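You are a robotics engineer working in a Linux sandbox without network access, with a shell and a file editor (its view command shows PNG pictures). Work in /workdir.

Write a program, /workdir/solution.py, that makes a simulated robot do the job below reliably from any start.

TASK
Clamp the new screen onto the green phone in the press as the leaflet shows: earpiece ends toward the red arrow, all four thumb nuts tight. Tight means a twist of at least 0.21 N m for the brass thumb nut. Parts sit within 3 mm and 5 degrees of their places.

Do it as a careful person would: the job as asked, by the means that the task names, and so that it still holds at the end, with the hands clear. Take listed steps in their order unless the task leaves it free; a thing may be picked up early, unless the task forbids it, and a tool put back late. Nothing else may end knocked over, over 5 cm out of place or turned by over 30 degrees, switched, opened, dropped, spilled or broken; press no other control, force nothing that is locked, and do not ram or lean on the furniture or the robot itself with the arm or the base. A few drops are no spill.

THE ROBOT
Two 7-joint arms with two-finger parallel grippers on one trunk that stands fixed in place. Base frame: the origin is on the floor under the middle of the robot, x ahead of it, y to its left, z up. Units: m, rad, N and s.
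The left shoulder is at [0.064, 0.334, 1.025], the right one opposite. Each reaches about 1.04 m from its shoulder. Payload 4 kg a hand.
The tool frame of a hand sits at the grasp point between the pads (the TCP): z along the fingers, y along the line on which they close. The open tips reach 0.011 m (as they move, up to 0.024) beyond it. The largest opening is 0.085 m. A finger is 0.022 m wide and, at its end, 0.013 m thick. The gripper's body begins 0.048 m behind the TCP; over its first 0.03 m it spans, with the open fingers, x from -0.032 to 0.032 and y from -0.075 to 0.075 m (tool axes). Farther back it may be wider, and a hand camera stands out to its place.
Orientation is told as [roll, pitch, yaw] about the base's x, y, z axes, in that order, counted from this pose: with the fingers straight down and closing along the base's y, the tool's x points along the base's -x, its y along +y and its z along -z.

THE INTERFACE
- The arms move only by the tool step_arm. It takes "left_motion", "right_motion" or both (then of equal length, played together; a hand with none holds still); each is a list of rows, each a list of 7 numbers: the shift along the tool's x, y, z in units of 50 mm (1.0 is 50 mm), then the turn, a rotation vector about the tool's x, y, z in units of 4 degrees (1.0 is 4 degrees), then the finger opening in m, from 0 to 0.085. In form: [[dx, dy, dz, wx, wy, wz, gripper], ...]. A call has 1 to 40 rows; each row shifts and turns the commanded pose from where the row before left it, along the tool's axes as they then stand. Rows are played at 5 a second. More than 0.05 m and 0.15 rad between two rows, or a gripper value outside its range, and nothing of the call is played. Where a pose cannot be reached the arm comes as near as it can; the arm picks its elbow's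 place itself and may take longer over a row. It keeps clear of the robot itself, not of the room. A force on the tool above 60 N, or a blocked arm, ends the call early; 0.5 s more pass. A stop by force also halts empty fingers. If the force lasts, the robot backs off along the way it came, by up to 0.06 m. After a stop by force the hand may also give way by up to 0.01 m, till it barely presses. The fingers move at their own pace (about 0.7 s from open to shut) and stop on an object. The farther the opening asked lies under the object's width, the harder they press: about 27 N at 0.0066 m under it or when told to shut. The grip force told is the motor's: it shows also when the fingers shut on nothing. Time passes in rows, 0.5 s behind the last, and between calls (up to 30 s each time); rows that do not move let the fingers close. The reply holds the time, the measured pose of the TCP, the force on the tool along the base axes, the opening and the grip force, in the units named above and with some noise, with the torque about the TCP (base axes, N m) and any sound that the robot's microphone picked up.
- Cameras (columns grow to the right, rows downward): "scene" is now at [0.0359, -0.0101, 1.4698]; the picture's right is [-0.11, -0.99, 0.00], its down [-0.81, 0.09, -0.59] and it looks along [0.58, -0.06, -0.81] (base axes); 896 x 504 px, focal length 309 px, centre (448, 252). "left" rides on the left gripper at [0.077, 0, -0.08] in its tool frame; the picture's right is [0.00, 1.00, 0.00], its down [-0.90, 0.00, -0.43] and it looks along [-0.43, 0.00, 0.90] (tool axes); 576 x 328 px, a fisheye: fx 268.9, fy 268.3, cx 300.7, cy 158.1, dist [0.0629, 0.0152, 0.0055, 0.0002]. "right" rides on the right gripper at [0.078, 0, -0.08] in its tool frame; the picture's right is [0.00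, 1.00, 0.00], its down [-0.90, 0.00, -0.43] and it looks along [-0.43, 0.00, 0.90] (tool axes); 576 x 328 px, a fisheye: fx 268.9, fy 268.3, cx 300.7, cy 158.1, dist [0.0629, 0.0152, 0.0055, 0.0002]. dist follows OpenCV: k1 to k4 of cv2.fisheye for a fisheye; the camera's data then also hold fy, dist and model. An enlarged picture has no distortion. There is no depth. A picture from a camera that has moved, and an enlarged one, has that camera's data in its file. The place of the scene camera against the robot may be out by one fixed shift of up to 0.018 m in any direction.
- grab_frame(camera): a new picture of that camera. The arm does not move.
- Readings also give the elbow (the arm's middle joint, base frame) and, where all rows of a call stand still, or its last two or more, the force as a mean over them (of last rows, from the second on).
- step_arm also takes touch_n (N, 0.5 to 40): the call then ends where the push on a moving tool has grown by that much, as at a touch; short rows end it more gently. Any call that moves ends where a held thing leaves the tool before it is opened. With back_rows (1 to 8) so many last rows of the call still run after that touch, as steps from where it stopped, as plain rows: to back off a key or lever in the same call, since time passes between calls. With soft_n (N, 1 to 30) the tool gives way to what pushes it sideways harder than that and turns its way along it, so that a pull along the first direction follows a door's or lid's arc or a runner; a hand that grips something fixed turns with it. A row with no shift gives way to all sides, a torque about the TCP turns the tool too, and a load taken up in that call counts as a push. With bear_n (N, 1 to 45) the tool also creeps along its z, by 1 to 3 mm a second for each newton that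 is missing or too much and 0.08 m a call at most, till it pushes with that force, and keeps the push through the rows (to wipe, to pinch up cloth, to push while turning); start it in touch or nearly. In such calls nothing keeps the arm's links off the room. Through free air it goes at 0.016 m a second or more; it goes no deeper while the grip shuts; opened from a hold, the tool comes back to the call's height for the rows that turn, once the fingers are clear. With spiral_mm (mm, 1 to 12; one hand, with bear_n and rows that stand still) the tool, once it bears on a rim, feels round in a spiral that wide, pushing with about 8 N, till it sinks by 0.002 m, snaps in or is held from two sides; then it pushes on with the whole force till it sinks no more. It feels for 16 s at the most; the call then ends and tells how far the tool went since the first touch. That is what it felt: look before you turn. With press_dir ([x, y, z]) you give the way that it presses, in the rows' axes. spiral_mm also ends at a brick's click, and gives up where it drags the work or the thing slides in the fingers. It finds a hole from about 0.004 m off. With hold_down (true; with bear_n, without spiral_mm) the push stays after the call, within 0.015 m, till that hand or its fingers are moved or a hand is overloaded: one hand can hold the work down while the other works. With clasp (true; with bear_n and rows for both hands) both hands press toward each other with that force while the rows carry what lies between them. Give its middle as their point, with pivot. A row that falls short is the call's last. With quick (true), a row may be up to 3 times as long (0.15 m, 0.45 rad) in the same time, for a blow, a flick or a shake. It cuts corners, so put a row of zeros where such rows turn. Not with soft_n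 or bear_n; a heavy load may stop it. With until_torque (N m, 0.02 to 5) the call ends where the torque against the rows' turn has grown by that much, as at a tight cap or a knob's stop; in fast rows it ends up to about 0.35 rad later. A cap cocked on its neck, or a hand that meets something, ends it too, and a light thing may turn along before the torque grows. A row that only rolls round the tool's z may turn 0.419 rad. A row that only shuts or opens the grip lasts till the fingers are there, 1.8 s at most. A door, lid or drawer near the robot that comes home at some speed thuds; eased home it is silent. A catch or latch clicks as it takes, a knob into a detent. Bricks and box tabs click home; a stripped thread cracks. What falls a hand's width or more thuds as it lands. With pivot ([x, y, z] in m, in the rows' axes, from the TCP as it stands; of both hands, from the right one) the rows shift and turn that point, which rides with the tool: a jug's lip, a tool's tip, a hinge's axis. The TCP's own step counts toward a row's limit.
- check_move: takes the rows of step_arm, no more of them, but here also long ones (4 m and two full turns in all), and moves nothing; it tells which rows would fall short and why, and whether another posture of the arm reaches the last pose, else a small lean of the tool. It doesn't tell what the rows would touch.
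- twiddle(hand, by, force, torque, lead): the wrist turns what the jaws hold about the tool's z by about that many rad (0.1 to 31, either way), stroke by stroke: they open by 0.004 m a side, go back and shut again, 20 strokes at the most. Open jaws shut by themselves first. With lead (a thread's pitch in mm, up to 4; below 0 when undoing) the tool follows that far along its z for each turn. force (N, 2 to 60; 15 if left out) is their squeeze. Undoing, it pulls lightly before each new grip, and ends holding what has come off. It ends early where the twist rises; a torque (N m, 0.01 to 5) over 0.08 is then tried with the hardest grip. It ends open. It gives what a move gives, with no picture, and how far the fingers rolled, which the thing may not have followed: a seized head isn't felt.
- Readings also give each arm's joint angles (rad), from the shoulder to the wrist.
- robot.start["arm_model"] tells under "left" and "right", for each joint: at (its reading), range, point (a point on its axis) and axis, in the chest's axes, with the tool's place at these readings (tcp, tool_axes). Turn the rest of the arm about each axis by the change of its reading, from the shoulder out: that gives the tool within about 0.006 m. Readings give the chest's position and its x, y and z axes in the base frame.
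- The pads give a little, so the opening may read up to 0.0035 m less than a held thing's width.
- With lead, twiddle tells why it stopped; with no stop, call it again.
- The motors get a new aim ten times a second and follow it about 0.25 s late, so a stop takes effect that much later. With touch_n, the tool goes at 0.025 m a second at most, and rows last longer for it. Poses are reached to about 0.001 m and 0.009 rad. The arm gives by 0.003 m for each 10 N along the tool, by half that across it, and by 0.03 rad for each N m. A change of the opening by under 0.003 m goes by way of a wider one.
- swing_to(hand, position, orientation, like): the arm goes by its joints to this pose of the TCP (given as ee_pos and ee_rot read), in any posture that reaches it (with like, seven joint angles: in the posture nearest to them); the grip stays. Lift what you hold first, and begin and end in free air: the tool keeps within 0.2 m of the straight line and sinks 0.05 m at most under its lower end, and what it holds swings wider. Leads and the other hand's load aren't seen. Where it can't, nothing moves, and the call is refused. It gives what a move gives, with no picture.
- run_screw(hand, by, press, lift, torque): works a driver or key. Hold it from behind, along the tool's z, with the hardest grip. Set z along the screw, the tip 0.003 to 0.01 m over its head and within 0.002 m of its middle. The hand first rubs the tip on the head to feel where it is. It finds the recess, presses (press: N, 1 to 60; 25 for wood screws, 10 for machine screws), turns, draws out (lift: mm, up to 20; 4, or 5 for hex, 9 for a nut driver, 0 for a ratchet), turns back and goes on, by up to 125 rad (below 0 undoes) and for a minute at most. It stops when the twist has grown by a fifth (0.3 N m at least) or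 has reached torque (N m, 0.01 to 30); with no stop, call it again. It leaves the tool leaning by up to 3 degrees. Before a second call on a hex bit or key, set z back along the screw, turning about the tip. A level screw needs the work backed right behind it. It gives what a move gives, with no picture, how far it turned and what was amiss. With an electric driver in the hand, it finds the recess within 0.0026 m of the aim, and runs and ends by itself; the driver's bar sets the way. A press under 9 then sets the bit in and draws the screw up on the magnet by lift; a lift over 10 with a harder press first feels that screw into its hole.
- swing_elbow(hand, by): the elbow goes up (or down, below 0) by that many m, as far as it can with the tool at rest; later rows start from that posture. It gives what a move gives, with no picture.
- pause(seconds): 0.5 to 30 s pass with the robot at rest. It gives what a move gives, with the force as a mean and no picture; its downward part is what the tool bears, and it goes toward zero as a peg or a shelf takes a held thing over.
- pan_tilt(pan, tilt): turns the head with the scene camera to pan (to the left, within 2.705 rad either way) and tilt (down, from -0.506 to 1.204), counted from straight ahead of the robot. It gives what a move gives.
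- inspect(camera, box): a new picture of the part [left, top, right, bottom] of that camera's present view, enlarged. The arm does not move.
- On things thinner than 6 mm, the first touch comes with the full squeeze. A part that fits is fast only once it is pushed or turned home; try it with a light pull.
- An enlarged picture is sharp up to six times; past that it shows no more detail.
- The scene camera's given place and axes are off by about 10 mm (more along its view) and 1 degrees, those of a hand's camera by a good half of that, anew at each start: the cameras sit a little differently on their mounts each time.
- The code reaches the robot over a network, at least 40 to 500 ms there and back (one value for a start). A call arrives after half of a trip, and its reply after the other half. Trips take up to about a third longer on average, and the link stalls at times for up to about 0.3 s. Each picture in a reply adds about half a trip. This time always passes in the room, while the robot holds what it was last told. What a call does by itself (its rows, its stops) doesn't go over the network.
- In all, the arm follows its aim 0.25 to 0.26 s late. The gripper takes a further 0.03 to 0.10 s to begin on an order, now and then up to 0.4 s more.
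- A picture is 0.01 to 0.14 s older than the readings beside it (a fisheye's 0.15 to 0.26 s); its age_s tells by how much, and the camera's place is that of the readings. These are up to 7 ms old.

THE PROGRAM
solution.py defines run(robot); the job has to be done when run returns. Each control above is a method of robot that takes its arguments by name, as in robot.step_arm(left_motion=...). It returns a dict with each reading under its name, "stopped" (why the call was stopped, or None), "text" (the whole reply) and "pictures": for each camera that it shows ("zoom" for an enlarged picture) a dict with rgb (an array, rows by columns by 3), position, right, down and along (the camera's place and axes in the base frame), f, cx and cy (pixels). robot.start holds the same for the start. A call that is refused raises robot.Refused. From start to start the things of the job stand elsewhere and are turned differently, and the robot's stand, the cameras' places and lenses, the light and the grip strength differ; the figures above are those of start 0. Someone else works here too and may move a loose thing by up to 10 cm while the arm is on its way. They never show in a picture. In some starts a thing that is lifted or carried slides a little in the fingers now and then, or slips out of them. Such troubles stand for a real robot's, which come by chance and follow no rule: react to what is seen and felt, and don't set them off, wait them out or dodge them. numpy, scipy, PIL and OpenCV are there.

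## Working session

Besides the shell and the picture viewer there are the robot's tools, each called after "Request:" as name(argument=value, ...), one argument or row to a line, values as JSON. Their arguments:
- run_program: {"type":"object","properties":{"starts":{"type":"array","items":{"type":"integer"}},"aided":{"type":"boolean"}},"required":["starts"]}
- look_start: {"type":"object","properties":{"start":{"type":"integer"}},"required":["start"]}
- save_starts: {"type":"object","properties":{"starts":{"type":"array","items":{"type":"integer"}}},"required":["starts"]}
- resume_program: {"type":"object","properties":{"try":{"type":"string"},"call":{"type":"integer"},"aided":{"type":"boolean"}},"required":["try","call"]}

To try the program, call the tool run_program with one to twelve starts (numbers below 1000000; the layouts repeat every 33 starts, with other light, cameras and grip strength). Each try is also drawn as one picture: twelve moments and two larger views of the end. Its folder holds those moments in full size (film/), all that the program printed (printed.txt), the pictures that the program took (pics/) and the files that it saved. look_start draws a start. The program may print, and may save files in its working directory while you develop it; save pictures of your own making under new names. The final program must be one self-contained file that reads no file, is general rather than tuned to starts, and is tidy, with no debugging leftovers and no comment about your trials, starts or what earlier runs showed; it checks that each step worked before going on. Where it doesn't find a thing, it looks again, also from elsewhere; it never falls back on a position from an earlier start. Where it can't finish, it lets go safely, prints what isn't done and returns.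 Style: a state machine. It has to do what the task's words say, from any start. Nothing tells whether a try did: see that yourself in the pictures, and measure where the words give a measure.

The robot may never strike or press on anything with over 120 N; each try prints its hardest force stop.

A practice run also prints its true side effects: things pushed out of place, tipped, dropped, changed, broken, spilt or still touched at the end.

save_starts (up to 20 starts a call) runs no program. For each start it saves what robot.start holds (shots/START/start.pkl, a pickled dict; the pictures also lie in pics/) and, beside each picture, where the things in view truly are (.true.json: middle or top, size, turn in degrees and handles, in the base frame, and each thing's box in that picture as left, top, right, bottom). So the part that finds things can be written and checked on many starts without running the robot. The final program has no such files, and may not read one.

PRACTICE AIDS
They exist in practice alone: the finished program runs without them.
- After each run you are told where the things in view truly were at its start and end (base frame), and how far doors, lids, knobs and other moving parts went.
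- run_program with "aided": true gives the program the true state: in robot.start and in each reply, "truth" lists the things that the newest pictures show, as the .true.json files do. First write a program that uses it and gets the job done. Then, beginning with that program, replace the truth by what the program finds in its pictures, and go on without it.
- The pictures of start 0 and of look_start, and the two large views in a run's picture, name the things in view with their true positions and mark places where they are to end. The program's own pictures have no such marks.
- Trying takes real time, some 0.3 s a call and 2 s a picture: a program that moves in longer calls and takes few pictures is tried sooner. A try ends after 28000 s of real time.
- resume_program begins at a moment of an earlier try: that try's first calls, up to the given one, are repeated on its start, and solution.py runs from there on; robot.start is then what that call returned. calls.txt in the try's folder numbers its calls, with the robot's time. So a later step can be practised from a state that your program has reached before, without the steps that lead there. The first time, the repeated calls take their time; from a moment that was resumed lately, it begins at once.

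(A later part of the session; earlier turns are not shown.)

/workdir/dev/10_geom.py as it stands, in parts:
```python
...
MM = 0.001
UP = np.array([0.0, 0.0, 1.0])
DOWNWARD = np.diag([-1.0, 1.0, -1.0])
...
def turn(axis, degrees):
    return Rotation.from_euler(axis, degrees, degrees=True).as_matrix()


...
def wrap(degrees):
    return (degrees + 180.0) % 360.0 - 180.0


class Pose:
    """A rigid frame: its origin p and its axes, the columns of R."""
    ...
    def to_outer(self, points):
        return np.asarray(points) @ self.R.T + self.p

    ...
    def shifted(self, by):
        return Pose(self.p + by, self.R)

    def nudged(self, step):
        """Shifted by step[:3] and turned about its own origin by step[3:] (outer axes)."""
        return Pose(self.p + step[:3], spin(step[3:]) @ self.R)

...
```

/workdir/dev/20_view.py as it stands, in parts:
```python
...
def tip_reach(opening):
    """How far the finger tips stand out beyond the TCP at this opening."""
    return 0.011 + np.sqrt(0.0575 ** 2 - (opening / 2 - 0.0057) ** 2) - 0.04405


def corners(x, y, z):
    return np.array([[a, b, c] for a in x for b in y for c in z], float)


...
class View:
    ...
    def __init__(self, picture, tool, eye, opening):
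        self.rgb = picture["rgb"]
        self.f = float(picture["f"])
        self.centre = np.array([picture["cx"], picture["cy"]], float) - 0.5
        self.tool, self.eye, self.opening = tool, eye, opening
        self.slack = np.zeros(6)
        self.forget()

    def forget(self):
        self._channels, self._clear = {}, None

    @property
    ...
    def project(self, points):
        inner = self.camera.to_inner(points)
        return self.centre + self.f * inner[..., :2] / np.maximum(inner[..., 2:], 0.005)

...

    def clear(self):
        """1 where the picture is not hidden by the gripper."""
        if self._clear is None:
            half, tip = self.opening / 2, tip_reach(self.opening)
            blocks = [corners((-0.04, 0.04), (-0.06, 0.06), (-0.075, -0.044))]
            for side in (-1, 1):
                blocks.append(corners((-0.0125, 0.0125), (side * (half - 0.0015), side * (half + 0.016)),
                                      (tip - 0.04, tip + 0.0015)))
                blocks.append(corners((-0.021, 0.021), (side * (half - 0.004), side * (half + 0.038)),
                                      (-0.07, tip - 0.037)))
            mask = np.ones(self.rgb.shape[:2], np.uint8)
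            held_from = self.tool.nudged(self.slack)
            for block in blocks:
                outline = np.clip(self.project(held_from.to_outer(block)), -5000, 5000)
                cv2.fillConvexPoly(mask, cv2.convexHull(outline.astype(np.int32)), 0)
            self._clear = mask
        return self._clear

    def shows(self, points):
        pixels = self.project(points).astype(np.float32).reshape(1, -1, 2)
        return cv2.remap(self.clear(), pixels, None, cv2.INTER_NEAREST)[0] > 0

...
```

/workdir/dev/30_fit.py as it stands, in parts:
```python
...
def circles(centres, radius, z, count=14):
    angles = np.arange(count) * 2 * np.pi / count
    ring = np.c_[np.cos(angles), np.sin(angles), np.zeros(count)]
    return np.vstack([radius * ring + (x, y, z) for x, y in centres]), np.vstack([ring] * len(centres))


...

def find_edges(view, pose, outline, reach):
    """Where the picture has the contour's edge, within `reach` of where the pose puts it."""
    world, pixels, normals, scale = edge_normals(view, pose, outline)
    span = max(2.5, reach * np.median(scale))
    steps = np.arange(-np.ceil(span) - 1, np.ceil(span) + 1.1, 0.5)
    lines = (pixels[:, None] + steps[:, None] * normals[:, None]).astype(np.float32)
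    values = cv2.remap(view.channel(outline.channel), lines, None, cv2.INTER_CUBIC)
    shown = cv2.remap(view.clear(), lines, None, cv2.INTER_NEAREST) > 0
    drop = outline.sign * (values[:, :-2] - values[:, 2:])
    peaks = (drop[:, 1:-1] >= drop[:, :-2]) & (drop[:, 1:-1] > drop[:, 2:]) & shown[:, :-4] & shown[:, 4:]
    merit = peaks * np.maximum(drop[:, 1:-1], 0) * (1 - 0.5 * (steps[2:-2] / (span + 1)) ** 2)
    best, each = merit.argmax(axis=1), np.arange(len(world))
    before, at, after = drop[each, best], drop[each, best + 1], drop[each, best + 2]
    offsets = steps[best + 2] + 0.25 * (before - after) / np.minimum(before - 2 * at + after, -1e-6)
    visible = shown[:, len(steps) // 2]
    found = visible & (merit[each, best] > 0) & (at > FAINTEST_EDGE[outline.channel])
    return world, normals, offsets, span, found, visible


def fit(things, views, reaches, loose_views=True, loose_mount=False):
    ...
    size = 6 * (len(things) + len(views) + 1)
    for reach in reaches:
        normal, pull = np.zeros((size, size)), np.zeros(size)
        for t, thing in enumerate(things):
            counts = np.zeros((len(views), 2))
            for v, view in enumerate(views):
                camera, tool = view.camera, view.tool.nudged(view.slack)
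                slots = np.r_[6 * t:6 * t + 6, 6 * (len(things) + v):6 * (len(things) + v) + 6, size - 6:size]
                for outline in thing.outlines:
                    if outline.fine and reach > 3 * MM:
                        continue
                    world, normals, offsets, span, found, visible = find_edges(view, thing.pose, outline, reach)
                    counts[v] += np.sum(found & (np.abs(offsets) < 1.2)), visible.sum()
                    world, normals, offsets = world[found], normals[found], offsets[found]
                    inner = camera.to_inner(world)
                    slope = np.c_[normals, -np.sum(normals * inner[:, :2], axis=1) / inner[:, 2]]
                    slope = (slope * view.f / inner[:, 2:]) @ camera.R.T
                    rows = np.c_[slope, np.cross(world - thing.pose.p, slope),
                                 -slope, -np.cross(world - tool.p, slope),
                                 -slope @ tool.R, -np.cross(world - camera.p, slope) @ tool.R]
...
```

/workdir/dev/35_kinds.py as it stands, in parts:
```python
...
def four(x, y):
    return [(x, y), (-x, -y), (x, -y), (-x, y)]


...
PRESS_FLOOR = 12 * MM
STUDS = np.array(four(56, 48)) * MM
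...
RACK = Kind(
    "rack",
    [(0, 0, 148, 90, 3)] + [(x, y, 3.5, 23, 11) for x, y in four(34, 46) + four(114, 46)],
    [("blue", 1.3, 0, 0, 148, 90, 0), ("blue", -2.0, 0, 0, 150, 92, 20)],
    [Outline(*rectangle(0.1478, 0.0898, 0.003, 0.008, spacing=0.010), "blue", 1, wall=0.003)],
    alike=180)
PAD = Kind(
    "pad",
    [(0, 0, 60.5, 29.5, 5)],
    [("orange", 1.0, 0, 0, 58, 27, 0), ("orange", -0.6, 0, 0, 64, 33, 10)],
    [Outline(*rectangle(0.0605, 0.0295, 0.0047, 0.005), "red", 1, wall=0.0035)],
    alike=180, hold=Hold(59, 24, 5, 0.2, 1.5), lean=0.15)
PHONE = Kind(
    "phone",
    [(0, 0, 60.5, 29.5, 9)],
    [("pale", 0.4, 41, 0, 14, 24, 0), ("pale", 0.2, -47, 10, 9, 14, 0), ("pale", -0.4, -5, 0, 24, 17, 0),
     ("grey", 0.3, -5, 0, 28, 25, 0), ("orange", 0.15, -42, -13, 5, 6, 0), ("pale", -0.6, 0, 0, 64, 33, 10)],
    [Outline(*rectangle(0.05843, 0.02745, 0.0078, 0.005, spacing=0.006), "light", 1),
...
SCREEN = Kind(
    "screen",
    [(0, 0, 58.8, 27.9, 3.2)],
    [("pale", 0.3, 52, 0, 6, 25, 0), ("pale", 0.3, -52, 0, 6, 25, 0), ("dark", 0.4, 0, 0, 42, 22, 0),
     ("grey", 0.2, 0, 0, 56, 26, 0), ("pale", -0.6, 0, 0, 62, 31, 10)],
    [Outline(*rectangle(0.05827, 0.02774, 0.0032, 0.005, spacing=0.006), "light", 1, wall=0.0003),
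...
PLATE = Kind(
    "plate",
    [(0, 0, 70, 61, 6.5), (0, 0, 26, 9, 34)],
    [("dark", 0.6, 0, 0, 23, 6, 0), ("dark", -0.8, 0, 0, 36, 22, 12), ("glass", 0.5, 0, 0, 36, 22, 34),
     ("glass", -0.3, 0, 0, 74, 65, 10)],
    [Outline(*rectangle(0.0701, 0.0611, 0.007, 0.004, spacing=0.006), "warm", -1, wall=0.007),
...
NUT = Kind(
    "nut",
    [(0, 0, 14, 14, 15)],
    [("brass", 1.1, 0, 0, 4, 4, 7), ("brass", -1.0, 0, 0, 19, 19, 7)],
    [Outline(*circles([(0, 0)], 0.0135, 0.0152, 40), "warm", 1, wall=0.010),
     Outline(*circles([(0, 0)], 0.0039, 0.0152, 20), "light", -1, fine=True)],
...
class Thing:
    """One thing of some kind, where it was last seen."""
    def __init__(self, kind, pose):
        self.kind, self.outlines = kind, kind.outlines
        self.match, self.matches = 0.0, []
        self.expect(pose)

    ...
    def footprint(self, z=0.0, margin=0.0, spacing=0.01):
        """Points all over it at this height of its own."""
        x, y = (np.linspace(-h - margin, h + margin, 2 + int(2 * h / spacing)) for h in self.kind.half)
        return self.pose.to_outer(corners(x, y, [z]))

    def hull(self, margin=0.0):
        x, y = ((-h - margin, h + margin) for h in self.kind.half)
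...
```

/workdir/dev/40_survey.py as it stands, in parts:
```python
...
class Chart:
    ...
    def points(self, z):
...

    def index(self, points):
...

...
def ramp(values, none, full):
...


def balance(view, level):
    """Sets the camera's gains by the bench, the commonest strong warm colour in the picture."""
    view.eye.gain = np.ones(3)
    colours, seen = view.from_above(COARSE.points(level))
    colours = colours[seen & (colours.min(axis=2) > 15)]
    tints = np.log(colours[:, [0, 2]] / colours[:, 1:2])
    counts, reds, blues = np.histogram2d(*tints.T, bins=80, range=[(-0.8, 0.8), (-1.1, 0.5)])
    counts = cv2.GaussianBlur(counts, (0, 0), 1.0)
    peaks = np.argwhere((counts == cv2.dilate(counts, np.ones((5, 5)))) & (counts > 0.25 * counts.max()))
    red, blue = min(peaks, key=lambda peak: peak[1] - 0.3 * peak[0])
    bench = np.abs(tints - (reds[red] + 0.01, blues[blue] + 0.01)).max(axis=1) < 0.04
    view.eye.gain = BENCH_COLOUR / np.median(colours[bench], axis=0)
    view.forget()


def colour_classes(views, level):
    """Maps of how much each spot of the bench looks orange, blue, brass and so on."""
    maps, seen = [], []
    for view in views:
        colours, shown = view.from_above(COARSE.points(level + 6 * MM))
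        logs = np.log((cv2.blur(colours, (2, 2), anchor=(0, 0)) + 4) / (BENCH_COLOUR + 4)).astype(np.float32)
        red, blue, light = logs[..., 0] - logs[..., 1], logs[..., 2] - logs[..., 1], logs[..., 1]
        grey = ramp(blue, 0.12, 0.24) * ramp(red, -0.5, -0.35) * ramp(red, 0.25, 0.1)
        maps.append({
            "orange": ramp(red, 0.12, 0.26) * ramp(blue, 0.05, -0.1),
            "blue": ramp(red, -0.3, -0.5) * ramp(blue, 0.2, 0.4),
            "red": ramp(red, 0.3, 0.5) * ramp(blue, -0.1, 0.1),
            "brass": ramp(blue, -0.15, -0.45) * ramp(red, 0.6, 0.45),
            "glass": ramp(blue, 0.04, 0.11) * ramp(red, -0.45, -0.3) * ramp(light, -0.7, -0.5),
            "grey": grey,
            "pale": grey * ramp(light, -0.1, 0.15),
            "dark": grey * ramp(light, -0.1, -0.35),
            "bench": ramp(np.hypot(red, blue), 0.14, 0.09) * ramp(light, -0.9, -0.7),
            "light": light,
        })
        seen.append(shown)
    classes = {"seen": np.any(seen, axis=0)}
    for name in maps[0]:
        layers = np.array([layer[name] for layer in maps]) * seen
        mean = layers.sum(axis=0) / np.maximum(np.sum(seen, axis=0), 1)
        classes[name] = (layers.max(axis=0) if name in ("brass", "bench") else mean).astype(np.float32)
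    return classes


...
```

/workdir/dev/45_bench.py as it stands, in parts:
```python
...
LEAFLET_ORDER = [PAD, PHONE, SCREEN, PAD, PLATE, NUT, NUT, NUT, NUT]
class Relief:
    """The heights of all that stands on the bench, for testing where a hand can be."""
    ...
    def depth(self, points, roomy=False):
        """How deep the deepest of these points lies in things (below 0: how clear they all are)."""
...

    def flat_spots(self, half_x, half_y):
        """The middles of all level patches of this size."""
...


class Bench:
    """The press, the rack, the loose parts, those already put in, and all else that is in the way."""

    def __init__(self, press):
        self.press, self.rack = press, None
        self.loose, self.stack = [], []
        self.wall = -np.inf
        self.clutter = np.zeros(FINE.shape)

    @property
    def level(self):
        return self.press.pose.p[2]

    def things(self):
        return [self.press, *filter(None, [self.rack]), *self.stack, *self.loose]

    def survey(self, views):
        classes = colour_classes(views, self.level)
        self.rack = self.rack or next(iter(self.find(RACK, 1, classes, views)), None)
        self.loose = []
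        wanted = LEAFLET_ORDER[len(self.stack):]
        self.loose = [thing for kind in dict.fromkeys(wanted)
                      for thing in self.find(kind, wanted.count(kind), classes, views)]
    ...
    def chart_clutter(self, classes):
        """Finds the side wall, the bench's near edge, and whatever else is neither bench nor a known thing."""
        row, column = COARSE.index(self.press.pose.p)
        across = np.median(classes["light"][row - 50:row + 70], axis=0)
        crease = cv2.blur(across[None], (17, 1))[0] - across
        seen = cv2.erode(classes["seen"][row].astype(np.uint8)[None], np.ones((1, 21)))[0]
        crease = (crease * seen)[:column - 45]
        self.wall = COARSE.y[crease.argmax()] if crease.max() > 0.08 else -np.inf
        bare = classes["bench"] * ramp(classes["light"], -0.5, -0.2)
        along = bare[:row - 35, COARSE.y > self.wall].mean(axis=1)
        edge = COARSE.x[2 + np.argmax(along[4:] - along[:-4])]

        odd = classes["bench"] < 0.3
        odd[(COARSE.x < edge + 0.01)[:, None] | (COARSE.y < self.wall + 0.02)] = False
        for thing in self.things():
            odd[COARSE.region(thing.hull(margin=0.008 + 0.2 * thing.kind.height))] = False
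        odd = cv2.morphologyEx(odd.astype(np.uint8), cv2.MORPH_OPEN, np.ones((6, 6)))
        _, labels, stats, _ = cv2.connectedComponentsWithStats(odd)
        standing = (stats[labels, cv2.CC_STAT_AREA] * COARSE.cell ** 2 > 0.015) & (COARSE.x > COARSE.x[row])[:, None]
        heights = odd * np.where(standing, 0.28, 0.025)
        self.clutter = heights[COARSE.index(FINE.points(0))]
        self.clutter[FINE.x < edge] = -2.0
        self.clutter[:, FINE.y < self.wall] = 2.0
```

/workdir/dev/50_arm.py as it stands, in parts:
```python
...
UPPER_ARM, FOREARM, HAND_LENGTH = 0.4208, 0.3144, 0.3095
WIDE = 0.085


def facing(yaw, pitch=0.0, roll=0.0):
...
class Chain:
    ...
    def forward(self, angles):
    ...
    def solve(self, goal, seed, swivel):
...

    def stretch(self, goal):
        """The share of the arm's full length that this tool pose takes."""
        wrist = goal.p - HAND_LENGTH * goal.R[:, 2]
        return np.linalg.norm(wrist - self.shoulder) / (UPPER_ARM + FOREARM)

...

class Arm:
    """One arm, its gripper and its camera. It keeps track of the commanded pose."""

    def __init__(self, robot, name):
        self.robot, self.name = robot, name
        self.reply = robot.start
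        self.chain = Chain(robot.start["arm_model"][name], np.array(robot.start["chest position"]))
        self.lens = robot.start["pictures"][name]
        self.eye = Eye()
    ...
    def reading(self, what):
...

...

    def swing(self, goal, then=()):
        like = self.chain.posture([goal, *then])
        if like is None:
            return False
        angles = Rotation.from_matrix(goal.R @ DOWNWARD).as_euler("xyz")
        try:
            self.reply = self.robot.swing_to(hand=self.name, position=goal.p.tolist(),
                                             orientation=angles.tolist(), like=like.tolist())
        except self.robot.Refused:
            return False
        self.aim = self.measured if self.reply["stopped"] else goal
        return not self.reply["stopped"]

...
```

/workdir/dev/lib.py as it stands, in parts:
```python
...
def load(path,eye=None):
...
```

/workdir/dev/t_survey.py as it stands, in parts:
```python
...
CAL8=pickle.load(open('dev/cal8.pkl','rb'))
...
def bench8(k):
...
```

View /workdir/pics/m2.png

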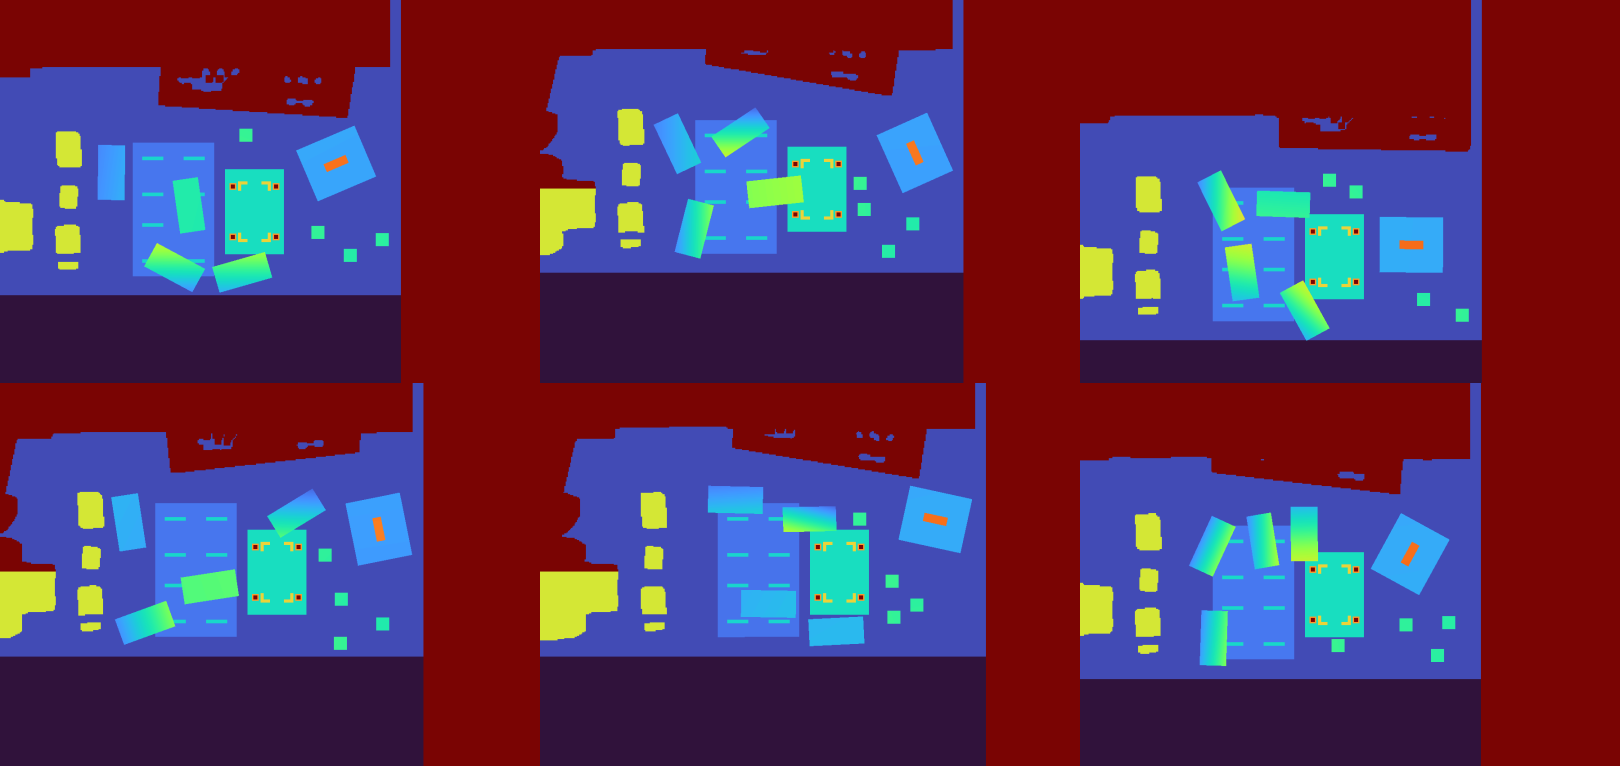

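```bash
cd /workdir; python3 - <<'EOF'
p='/workdir/dev/45_bench.py'
s=open(p).read()
s=s.replace('''        heights = odd * np.where(standing, 0.28, 0.025)
''','''        standing = np.logical_or.accumulate(standing & (odd > 0) & classes["seen"], axis=0)
        heights = np.where(standing, 0.28, 0.025 * odd)
''')
open(p,'w').write(s)

p='/workdir/dev/30_fit.py'
s=open(p).read()
s=s.replace("def find_edges(view, pose, outline, reach):","def find_edges(view, pose, outline, reach, clear):")
s=s.replace("shown = cv2.remap(view.clear(), lines","shown = cv2.remap(clear, lines")
s=s.replace("find_edges(view, thing.pose, outline, reach)","find_edges(view, thing.pose, outline, reach, clear)")
s=s.replace('''                for outline in thing.outlines:
                    if outline.fine''','''                clear = view.clear([cover.hull(1.5 * MM) for cover in thing.covers])
                for outline in thing.outlines:
                    if outline.fine''')
open(p,'w').write(s)

p='/workdir/dev/35_kinds.py'
s=open(p).read()
s=s.replace("self.match, self.matches = 0.0, []","self.match, self.matches = 0.0, []\n        self.covers = []")
open(p,'w').write(s)

p='/workdir/dev/20_view.py'
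s=open(p).read()
i=s.index('    def clear(self):'); j=s.index('    def shows(')
s=s[:i]+'''    def clear(self, covers=()):
        """1 where the picture is hidden neither by the gripper nor by these sets of points."""
        half, tip = self.opening / 2, tip_reach(self.opening)
        blocks = [corners((-0.04, 0.04), (-0.06, 0.06), (-0.075, -0.044))]
        for side in (-1, 1):
            blocks.append(corners((-0.0125, 0.0125), (side * (half - 0.0015), side * (half + 0.016)),
                                  (tip - 0.04, tip + 0.0015)))
            blocks.append(corners((-0.021, 0.021), (side * (half - 0.004), side * (half + 0.038)),
                                  (-0.07, tip - 0.037)))
        mask, tool = np.ones(self.rgb.shape[:2], np.uint8), self.tool.nudged(self.slack)
        for block in [*map(tool.to_outer, blocks), *covers]:
            outline = np.clip(self.project(block), -5000, 5000)
            cv2.fillConvexPoly(mask, cv2.convexHull(outline.astype(np.int32)), 0)
        return mask

'''+s[j:]
s=s.replace('''        self.forget()

    def forget(self):
        self._channels, self._clear = {}, None
''','''        self._channels = {}
''')
open(p,'w').write(s)
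p='/workdir/dev/40_survey.py'
s=open(p).read()
s=s.replace("    view.forget()\n\n\ndef colour","\n\ndef colour").replace("    for view in views:\n        view.forget()\n","")
open(p,'w').write(s)

p='/workdir/dev/50_arm.py'
s=open(p).read()
i=s.index('    def stretch('); j=s.index('class Arm:')
s=s[:i]+'''    def stretch(self, p, R):
        """The share of the arm's full length that these tool poses take."""
        return np.linalg.norm(p - HAND_LENGTH * R[..., 2] - self.shoulder, axis=-1) / (UPPER_ARM + FOREARM)

    def posture(self, goals, wall=-np.inf):
        """Joint angles for the first goal from which the others follow, the elbow off the wall; or None."""
        toward = goals[0].p - self.shoulder
        seed = [np.arctan2(toward[1], toward[0]) * self.axes[0, 2], 0.6, 0, 1.3, 0, 1.2, 0]
        for swivel in (0.0, 0.35, -0.35, 0.7, -0.7):
            path = [self.solve(goals[0], seed, swivel)]
            if path[0] is None:
                return None
            path[0][6] = np.radians(wrap(np.degrees(path[0][6])))
            for goal in goals[1:]:
                if path[-1] is not None:
                    path.append(self.solve(goal, path[-1], swivel))
            if (path[-1] is not None and self.forward(path[0])[1][3, 1] > wall + ELBOW_ROOM
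                    and np.all((path > self.limits[:, 0] + 0.1) & (path < self.limits[:, 1] - 0.1))):
                return path[0]
        return None


'''+s[j:]
s=s.replace("WIDE = 0.085\n","WIDE = 0.085\nELBOW_ROOM = 0.10\n")
i=s.index('    def swing('); j=s.index('        angles = Rotation.from_matrix(goal.R')
s=s[:i]+'''    def swing(self, goal, like=None):
        like = self.chain.posture([goal]) if like is None else like
        if like is None:
            return False
'''+s[j:]
s=s.replace('''    @property
    def width(self):''','''    @property
    def joints(self):
        return np.array(self.reading("joint angles"))

    @property
    def width(self):''')
open(p,'w').write(s)
EOF
sed -i '/v.forget()/d' dev/t_cal2.py
cat > dev/55_plan.py <<'EOF'

# ---------------------------------------------------------------- choosing grasps and ways

CRUISE = 0.068          # finger tips and loads travel this high over the bench, above the studs
GIVE = 0.6 * MM         # finger tips may be aimed this far into what a part lies on
FULL_STRETCH = 0.988


def finger_points(opening):
    """Points on the outside of the two fingers' ends, in the tool frame, for one or many openings."""
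    side = np.vstack([corners(np.linspace(-11, 11, 5), (0, 4, 8), [0])]
                     + [corners(np.linspace(-half, half, 5), [thick], [-back])
                        for back, half, thick in ((8, 11, 13), (20, 12, 15), (31, 14, 17))]) * MM
    opening = np.asarray(opening)[..., None]
    side = side + np.stack([0 * opening, opening / 2, tip_reach(opening)], axis=-1)
    return np.concatenate([side, side * (1, -1, 1)], axis=-2)


def hand_points():
    """Points on the knuckles, the gripper's body, the camera and the wrist, in the tool frame."""
    knuckles = corners((-16, 0, 16), (-62, -45, 45, 62), [-24])
    body = corners((-26, -9, 9, 26), np.linspace(-68, 68, 8), [-46])
    camera = corners((45, 62, 79, 96), (-20, 0, 20), (-62, -105))
    wrist = [circles([(0, 0)], radius, z, 12)[0] for radius, z in ((36, -90), (44, -150), (46, -230), (50, -330))]
    return np.vstack([knuckles, body, camera, *wrist]) * MM


HAND = hand_points()


def carried(p, R, points):
    """Points given in many frames at once, in the base frame."""
    return p[:, None] + points @ R.transpose(0, 2, 1)


def over(pose, lowest, height):
    """The pose lifted straight up till a point now at `lowest` is at `height`."""
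    return pose.shifted(max(height - lowest, 0.02) * UP)


class Grasp:
    """A way to take a part to a goal: the arm, its tool in the part's frame and the opening to come down with."""

    def __init__(self, arm, tool, opening, goal, cost):
        self.arm, self.tool, self.opening, self.goal, self.cost = arm, tool, opening, goal, cost

    def at(self, pose):
        return pose @ self.tool

    def hover(self, pose, level):
        tool = self.at(pose)
        return over(tool, tool.to_outer(finger_points(self.opening))[:, 2].min(), level + CRUISE)


def ways_to_hold(part, relief):
    """All tool poses in the part's frame in which the fingers get enough of it, with their openings and costs."""
    kind, hold = part.kind, part.kind.hold
    slab = hold.offset > 0
    options = np.array(np.meshgrid(
        (0, 180) if kind.alike else np.arange(0, 360, 15),
        (0, -10, 10, -18, 18) if slab else [0],
        (0, -6, 6, -12, 12, -18, 18, -25, 25, -32, 32),
        (0, -1.5, 1.5, -3, 3, -5, 5) if slab else (0, -6, 6, -12, 12),
        np.unique(np.linspace(-hold.offset, hold.offset, 7)),
        (2 * MM, 3.5 * MM) if slab else (3 * MM, 6 * MM))).reshape(6, -1)
    yaw, skew, pitch, roll, offset, gap = options
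    R = Rotation.from_euler("ZYX", np.c_[yaw + skew, pitch, roll], degrees=True).as_matrix() @ DOWNWARD
    first_touch = hold.width / np.cos(np.radians(skew)) + 0.022 * np.tan(np.radians(np.abs(skew)))
    opening = first_touch + 2 * gap
    p = -tip_reach(hold.width) * R[:, :, 2]
    p[:, 0] += offset
    p[:, 2] += hold.tips + 0.011 * np.abs(R[:, 2, 0]) - hold.width / 2 * np.abs(R[:, 2, 1])

    world_R = part.pose.R @ R
    fingers = np.concatenate([finger_points(opening), finger_points(np.full_like(opening, hold.width))], axis=1)
    lift = np.maximum(relief.depth(carried(part.pose.to_outer(p), world_R, fingers)) - GIVE, 0)
    p[:, 2] += lift
    bite = hold.top - hold.tips - lift - tip_reach(hold.width) + tip_reach(first_touch)
    free = relief.depth(carried(part.pose.to_outer(p), world_R, HAND), roomy=True) < -4 * MM

    fussy = 4 if kind is SCREEN else 1
    cost = (6 * (1 - bite / (hold.top - hold.tips)) ** 2 + 0.5 * fussy * (pitch / 15) ** 2 + 0.4 * (roll / (2 + 4 * (not slab))) ** 2
            + fussy * (skew / 10) ** 2 + 0.5 * (offset / 0.02) ** 2 + 0.5 * (gap == gap.min()))
    good = free & (bite >= hold.least)
    return p[good], R[good], opening[good], cost[good]


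def plan_grasp(arms, part, goals, bench, without=()):
    """The best grasp that takes the part to one of the goals, given as (pose, extra cost); or None."""
    relief = Relief(bench, without=[part, *without])
    if relief.depth(part.footprint(part.kind.blocks[0, 4], margin=-3 * MM) + 1.5 * MM * UP) > 0:
        return None
    p, R, opening, cost = ways_to_hold(part, relief)
    fingers, choices = finger_points(opening), []

    def unease(arm, pose):
        world_p, world_R = pose.to_outer(p) + 0.05 * UP, pose.R @ R
        stretch = arm.chain.stretch(world_p, world_R)
        return np.where(stretch < FULL_STRETCH, ramp(stretch, 0.96, 1.0) + 0.1 * (1 - world_R[:, 0, 0]), np.inf)

    for goal, extra in goals:
        world_p, world_R = goal.to_outer(p), goal.R @ R
        fits = ((relief.depth(carried(world_p, world_R, fingers)) < 4 * MM)
                & (relief.depth(carried(world_p, world_R, HAND), roomy=True) < -4 * MM))
        if part.kind is NUT and extra == 0:
            fits &= R[:, 2, 2] < -0.9999
        for arm in arms:
            other_hand = (arm.name == "left") * (1 if extra or part.kind in (PAD, PHONE) else 6)
            total = np.where(fits, cost + extra + other_hand + unease(arm, part.pose) + unease(arm, goal), np.inf)
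            choices += [Grasp(arm, Pose(p[i], R[i]), opening[i], goal, total[i])
                        for i in np.argsort(total)[:12] if np.isfinite(total[i])]
    for grasp in sorted(choices, key=lambda grasp: grasp.cost):
        if all(grasp.arm.chain.posture([grasp.hover(pose, bench.level), grasp.at(pose)], bench.wall) is not None
               for pose in (part.pose, grasp.goal)):
            return grasp
    return None


def spare_places(part, bench):
    """A few level places near the press where the part may be put down and easily taken again."""
    relief, press = Relief(bench, without=[part]), bench.press.pose
    half_x, half_y = part.kind.half
    places = []
    for yaw, room in ((0, (half_x + 0.01, half_y + 0.018)), (90, (half_y + 0.018, half_x + 0.01))):
        places += [Pose(p, turn("z", yaw)) for p in relief.flat_spots(*room) if p[2] < bench.level + 5 * MM]
    if bench.rack and part.kind.hold.offset:
        slots = [bench.rack.pose @ Pose([x, y, RACK.height]) for x, y in four(0.074, 0.046)]
        places += [slot for slot in slots if relief.depth(Thing(part.kind, slot).footprint(margin=0.012, spacing=0.005)) < MM]
    chosen = []
    for place in sorted(places, key=lambda place: np.linalg.norm(place.p - press.p + (0.05, 0, 0))):
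        if len(chosen) < 4 and all(np.linalg.norm(place.p - other.p) > 0.05 for other in chosen + [part.pose]):
            chosen.append(place)
    return [(Pose(place.p, place.R @ turn("z", yaw)), 3 + 4 * np.linalg.norm(place.p - press.p))
            for place in chosen for yaw in (0, 180)]


def way_is_clear(arm, postures, load, relief, wall):
    """Whether the hand, its load and the elbow clear everything while the joints turn from posture to posture."""
    fine = np.vstack([finger_points(arm.opening), load])
    for first, last in zip(postures, postures[1:]):
        depths = []
        for share in np.linspace(0, 1, 25):
            tool, joints, _ = arm.chain.forward(first + share * (last - first))
            depths.append(max(relief.depth(tool.to_outer(np.vstack([HAND, fine])), roomy=True),
                              wall + ELBOW_ROOM - 0.03 - joints[3, 1]))
        if max(depths) > max(-0.012, min(depths[0], 0.0), min(depths[-1], 0.0)):
            return False
    return True
EOF
cat > dev/t_plan.py <<'EOF'
from t_survey import *
class FakeRobot:
    def __init__(s,k): s.start=pickle.load(open(f'runs/008_start{k}/start.pkl','rb'))
def describe(g):
    if g is None: return 'NONE'
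    y,p,r=Rotation.from_matrix(g.tool.R@DOWNWARD).as_euler('ZYX',degrees=True)
    tip=g.tool.to_outer([0,0,tip_reach(g.opening-0.007)])*1e3
    return '%s c%.1f y%.0f p%.0f r%.1f x%.0f z%.1f o%.0f'%(g.arm.name[0],g.cost,y,p,r,tip[0],tip[2],g.opening*1e3)
if __name__=='__main__':
  for k in CAL8:
    B,O=bench8(k); r=FakeRobot(k); arms=[Arm(r,'right'),Arm(r,'left')]
    z=PRESS_FLOOR; n=0
    for kind in LEAFLET_ORDER:
        t0=time.time()
        part=min([t for t in B.loose if t.kind is kind],key=lambda t:np.linalg.norm(t.pose.p-B.press.pose.p))
        goal=B.press.pose@Pose([*(STUDS[n] if kind is NUT else (0,0)),z])
        goals=[(Pose(goal.p,goal.R@turn('z',y)),0) for y in np.arange(0,360,kind.alike or 90)]
        sp=spare_places(part,B)
        g=plan_grasp(arms,part,goals+sp,B)
        print(k,kind.name,part.pose.p[:2],'t%.0f'%part.pose.tilt,describe(g),'' if g is None or np.allclose(g.goal.p,goal.p) else 'SPARE %s'%g.goal.p,len(sp)//2,'%.1fs'%(time.time()-t0))
        B.loose.remove(part); part.pose=goal; B.stack.append(part)
        if kind is NUT: n+=1
        else: z+={PAD:5,PHONE:7.8,SCREEN:3.2,PLATE:6.5}[kind]*MM
EOF
python3 dev/t_plan.py
```

```text
12 pad [0.46 0.01] t9 r c0.1 y180 p0 r0.0 x0 z0.2 o66  4 2.2s
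12 phone [ 0.45 -0.14] t8 r c0.1 y180 p0 r0.0 x0 z1.5 o66  4 2.3s
12 screen [ 0.59 -0.02] t0 r c0.2 y180 p0 r0.0 x0 z0.2 o63  4 1.5s
12 pad [0.67 0.15] t2 r c0.9 y180 p18 r0.0 x-8 z3.6 o66  4 1.6s
12 plate [ 0.69 -0.35] t0 r c0.1 y0 p0 r0.0 x0 z11.2 o30  4 0.5s
12 nut [ 0.53 -0.31] t0 r c0.0 y180 p0 r0.0 x0 z3.4 o40  4 1.0s
12 nut [ 0.75 -0.15] t1 r c3.8 y-15 p-6 r0.0 x-0 z4.6 o40 SPARE [ 0.46 -0.16  0.74] 4 0.7s
12 nut [ 0.48 -0.38] t0 r c0.0 y180 p0 r0.0 x0 z3.4 o40  4 1.5s
12 nut [ 0.52 -0.45] t0 r c4.9 y-105 p-18 r0.0 x-0 z6.3 o34 SPARE [ 0.46 -0.11  0.74] 4 1.2s
13 pad [0.54 0.06] t10 r c2.6 y10 p12 r-1.5 x24 z2.9 o71  4 2.1s
13 phone [ 0.62 -0.12] t1 r c0.1 y180 p0 r0.0 x0 z1.5 o66  4 1.6s
13 screen [ 0.76 -0.05] t11 l c11.0 y180 p25 r0.0 x-8 z4.8 o63 SPARE [ 0.56 -0.08  0.75] 4 1.3s
13 pad [0.73 0.09] t3 r c0.8 y180 p18 r0.0 x-8 z3.6 o66  4 1.8s
13 plate [ 0.71 -0.43] t0 r c0.0 y180 p0 r0.0 x0 z11.2 o30  3 0.5s
13 nut [ 0.64 -0.31] t1 r c0.1 y-120 p0 r0.0 x0 z3.4 o40  4 1.1s
13 nut [ 0.58 -0.32] t1 r c0.0 y150 p0 r0.0 x0 z3.4 o40  4 1.1s
13 nut [ 0.49 -0.37] t0 r c0.0 y180 p0 r0.0 x0 z3.4 o40  4 1.4s
13 nut [ 0.55 -0.43] t0 r c0.0 y180 p0 r0.0 x0 z3.4 o40  4 1.0s
14 pad [0.45 0.04] t7 r c0.0 y180 p0 r0.0 x0 z0.2 o66  4 2.7s
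14 phone [ 0.36 -0.1 ] t10 r c0.0 y180 p0 r0.0 x0 z2.1 o66  4 2.1s
14 screen [ 0.6  -0.05] t2 r c0.1 y180 p0 r0.0 x0 z0.2 o63  4 1.9s
14 pad [0.6  0.09] t12 r c0.1 y180 p6 r0.0 x0 z1.3 o66  4 2.1s
14 plate [ 0.51 -0.34] t0 r c0.1 y180 p0 r0.0 x0 z11.2 o30  4 0.5s
14 nut [ 0.62 -0.21] t1 r c0.1 y-135 p0 r0.0 x0 z3.4 o40  4 0.9s
14 nut [ 0.65 -0.15] t1 r c0.2 y-30 p0 r0.0 x0 z3.4 o40  4 0.8s
14 nut [ 0.38 -0.36] t0 r c0.0 y180 p0 r0.0 x0 z3.4 o40  4 1.0s
14 nut [ 0.35 -0.45] t1 r c4.9 y-105 p-18 r0.0 x-0 z6.3 o34 SPARE [ 0.36 -0.11  0.74] 4 0.8s
17 pad [ 0.6  -0.07] t0 r c0.1 y0 p0 r0.0 x0 z0.2 o66  4 2.1s
17 phone [0.74 0.11] t0 r c1.2 y180 p18 r0.0 x-8 z4.9 o66  4 1.6s
17 screen [ 0.76 -0.26] t8 r c2.2 y180 p-12 r0.0 x8 z2.5 o63  4 1.3s
17 pad [0.52 0.08] t6 r c0.1 y0 p0 r0.0 x0 z0.2 o66  4 2.8s
17 plate [ 0.73 -0.44] t0 r c0.0 y180 p0 r0.0 x0 z11.2 o30  4 0.5s
17 nut [ 0.67 -0.32] t0 r c0.0 y-150 p0 r0.0 x0 z3.4 o40  4 1.0s
17 nut [ 0.57 -0.36] t0 r c0.0 y180 p0 r0.0 x0 z3.4 o40  4 1.3s
17 nut [ 0.47 -0.36] t0 r c0.0 y180 p0 r0.0 x0 z3.4 o40  4 1.5s
17 nut [ 0.51 -0.45] t0 r c0.0 y180 p0 r0.0 x0 z3.4 o40  4 1.0s
18 pad [ 0.56 -0.11] t0 r c0.4 y180 p0 r0.0 x16 z0.2 o66  4 0.9s
18 phone [ 0.5  -0.26] t0 NONE  4 0.7s
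18 screen [ 0.75 -0.2 ] t14 r c10.9 y170 p18 r5.0 x-0 z2.3 o68  4 1.1s
18 pad [ 0.79 -0.03] t5 r c6.0 y170 p32 r3.0 x23 z5.7 o71  4 0.8s
18 plate [ 0.75 -0.48] t0 r c0.3 y180 p0 r0.0 x0 z11.2 o30  4 0.4s
18 nut [ 0.61 -0.38] t0 r c0.0 y180 p0 r0.0 x0 z3.4 o40  4 0.9s
18 nut [ 0.75 -0.31] t0 r c0.0 y165 p0 r0.0 x0 z3.4 o40  4 0.8s
18 nut [ 0.53 -0.39] t1 r c0.0 y180 p0 r0.0 x0 z3.4 o40  4 0.9s
18 nut [ 0.56 -0.44] t0 r c0.0 y180 p0 r0.0 x0 z3.4 o40  4 1.0s
8 pad [0.48 0.1 ] t12 r c0.0 y180 p0 r0.0 x0 z0.2 o66  4 1.6s
8 phone [ 0.71 -0.1 ] t7 r c0.1 y180 p6 r0.0 x0 z2.6 o66  4 1.5s
8 screen [ 0.7  -0.01] t13 r c1.1 y180 p-6 r0.0 x16 z1.3 o63  4 1.0s
8 pad [0.69 0.11] t13 l c1.2 y0 p6 r0.0 x0 z1.9 o66  4 1.5s
8 plate [ 0.67 -0.33] t0 r c0.0 y0 p0 r0.0 x0 z11.2 o30  4 0.5s
8 nut [ 0.47 -0.17] t0 r c0.0 y180 p0 r0.0 x0 z3.4 o40  4 1.3s
8 nut [ 0.51 -0.32] t0 r c0.0 y180 p0 r0.0 x0 z3.4 o40  4 1.4s
8 nut [ 0.52 -0.42] t0 r c0.1 y-120 p0 r0.0 x0 z3.4 o40  4 0.9s
8 nut [ 0.45 -0.39] t0 r c0.0 y180 p0 r0.0 x0 z3.4 o40  4 1.0s
```

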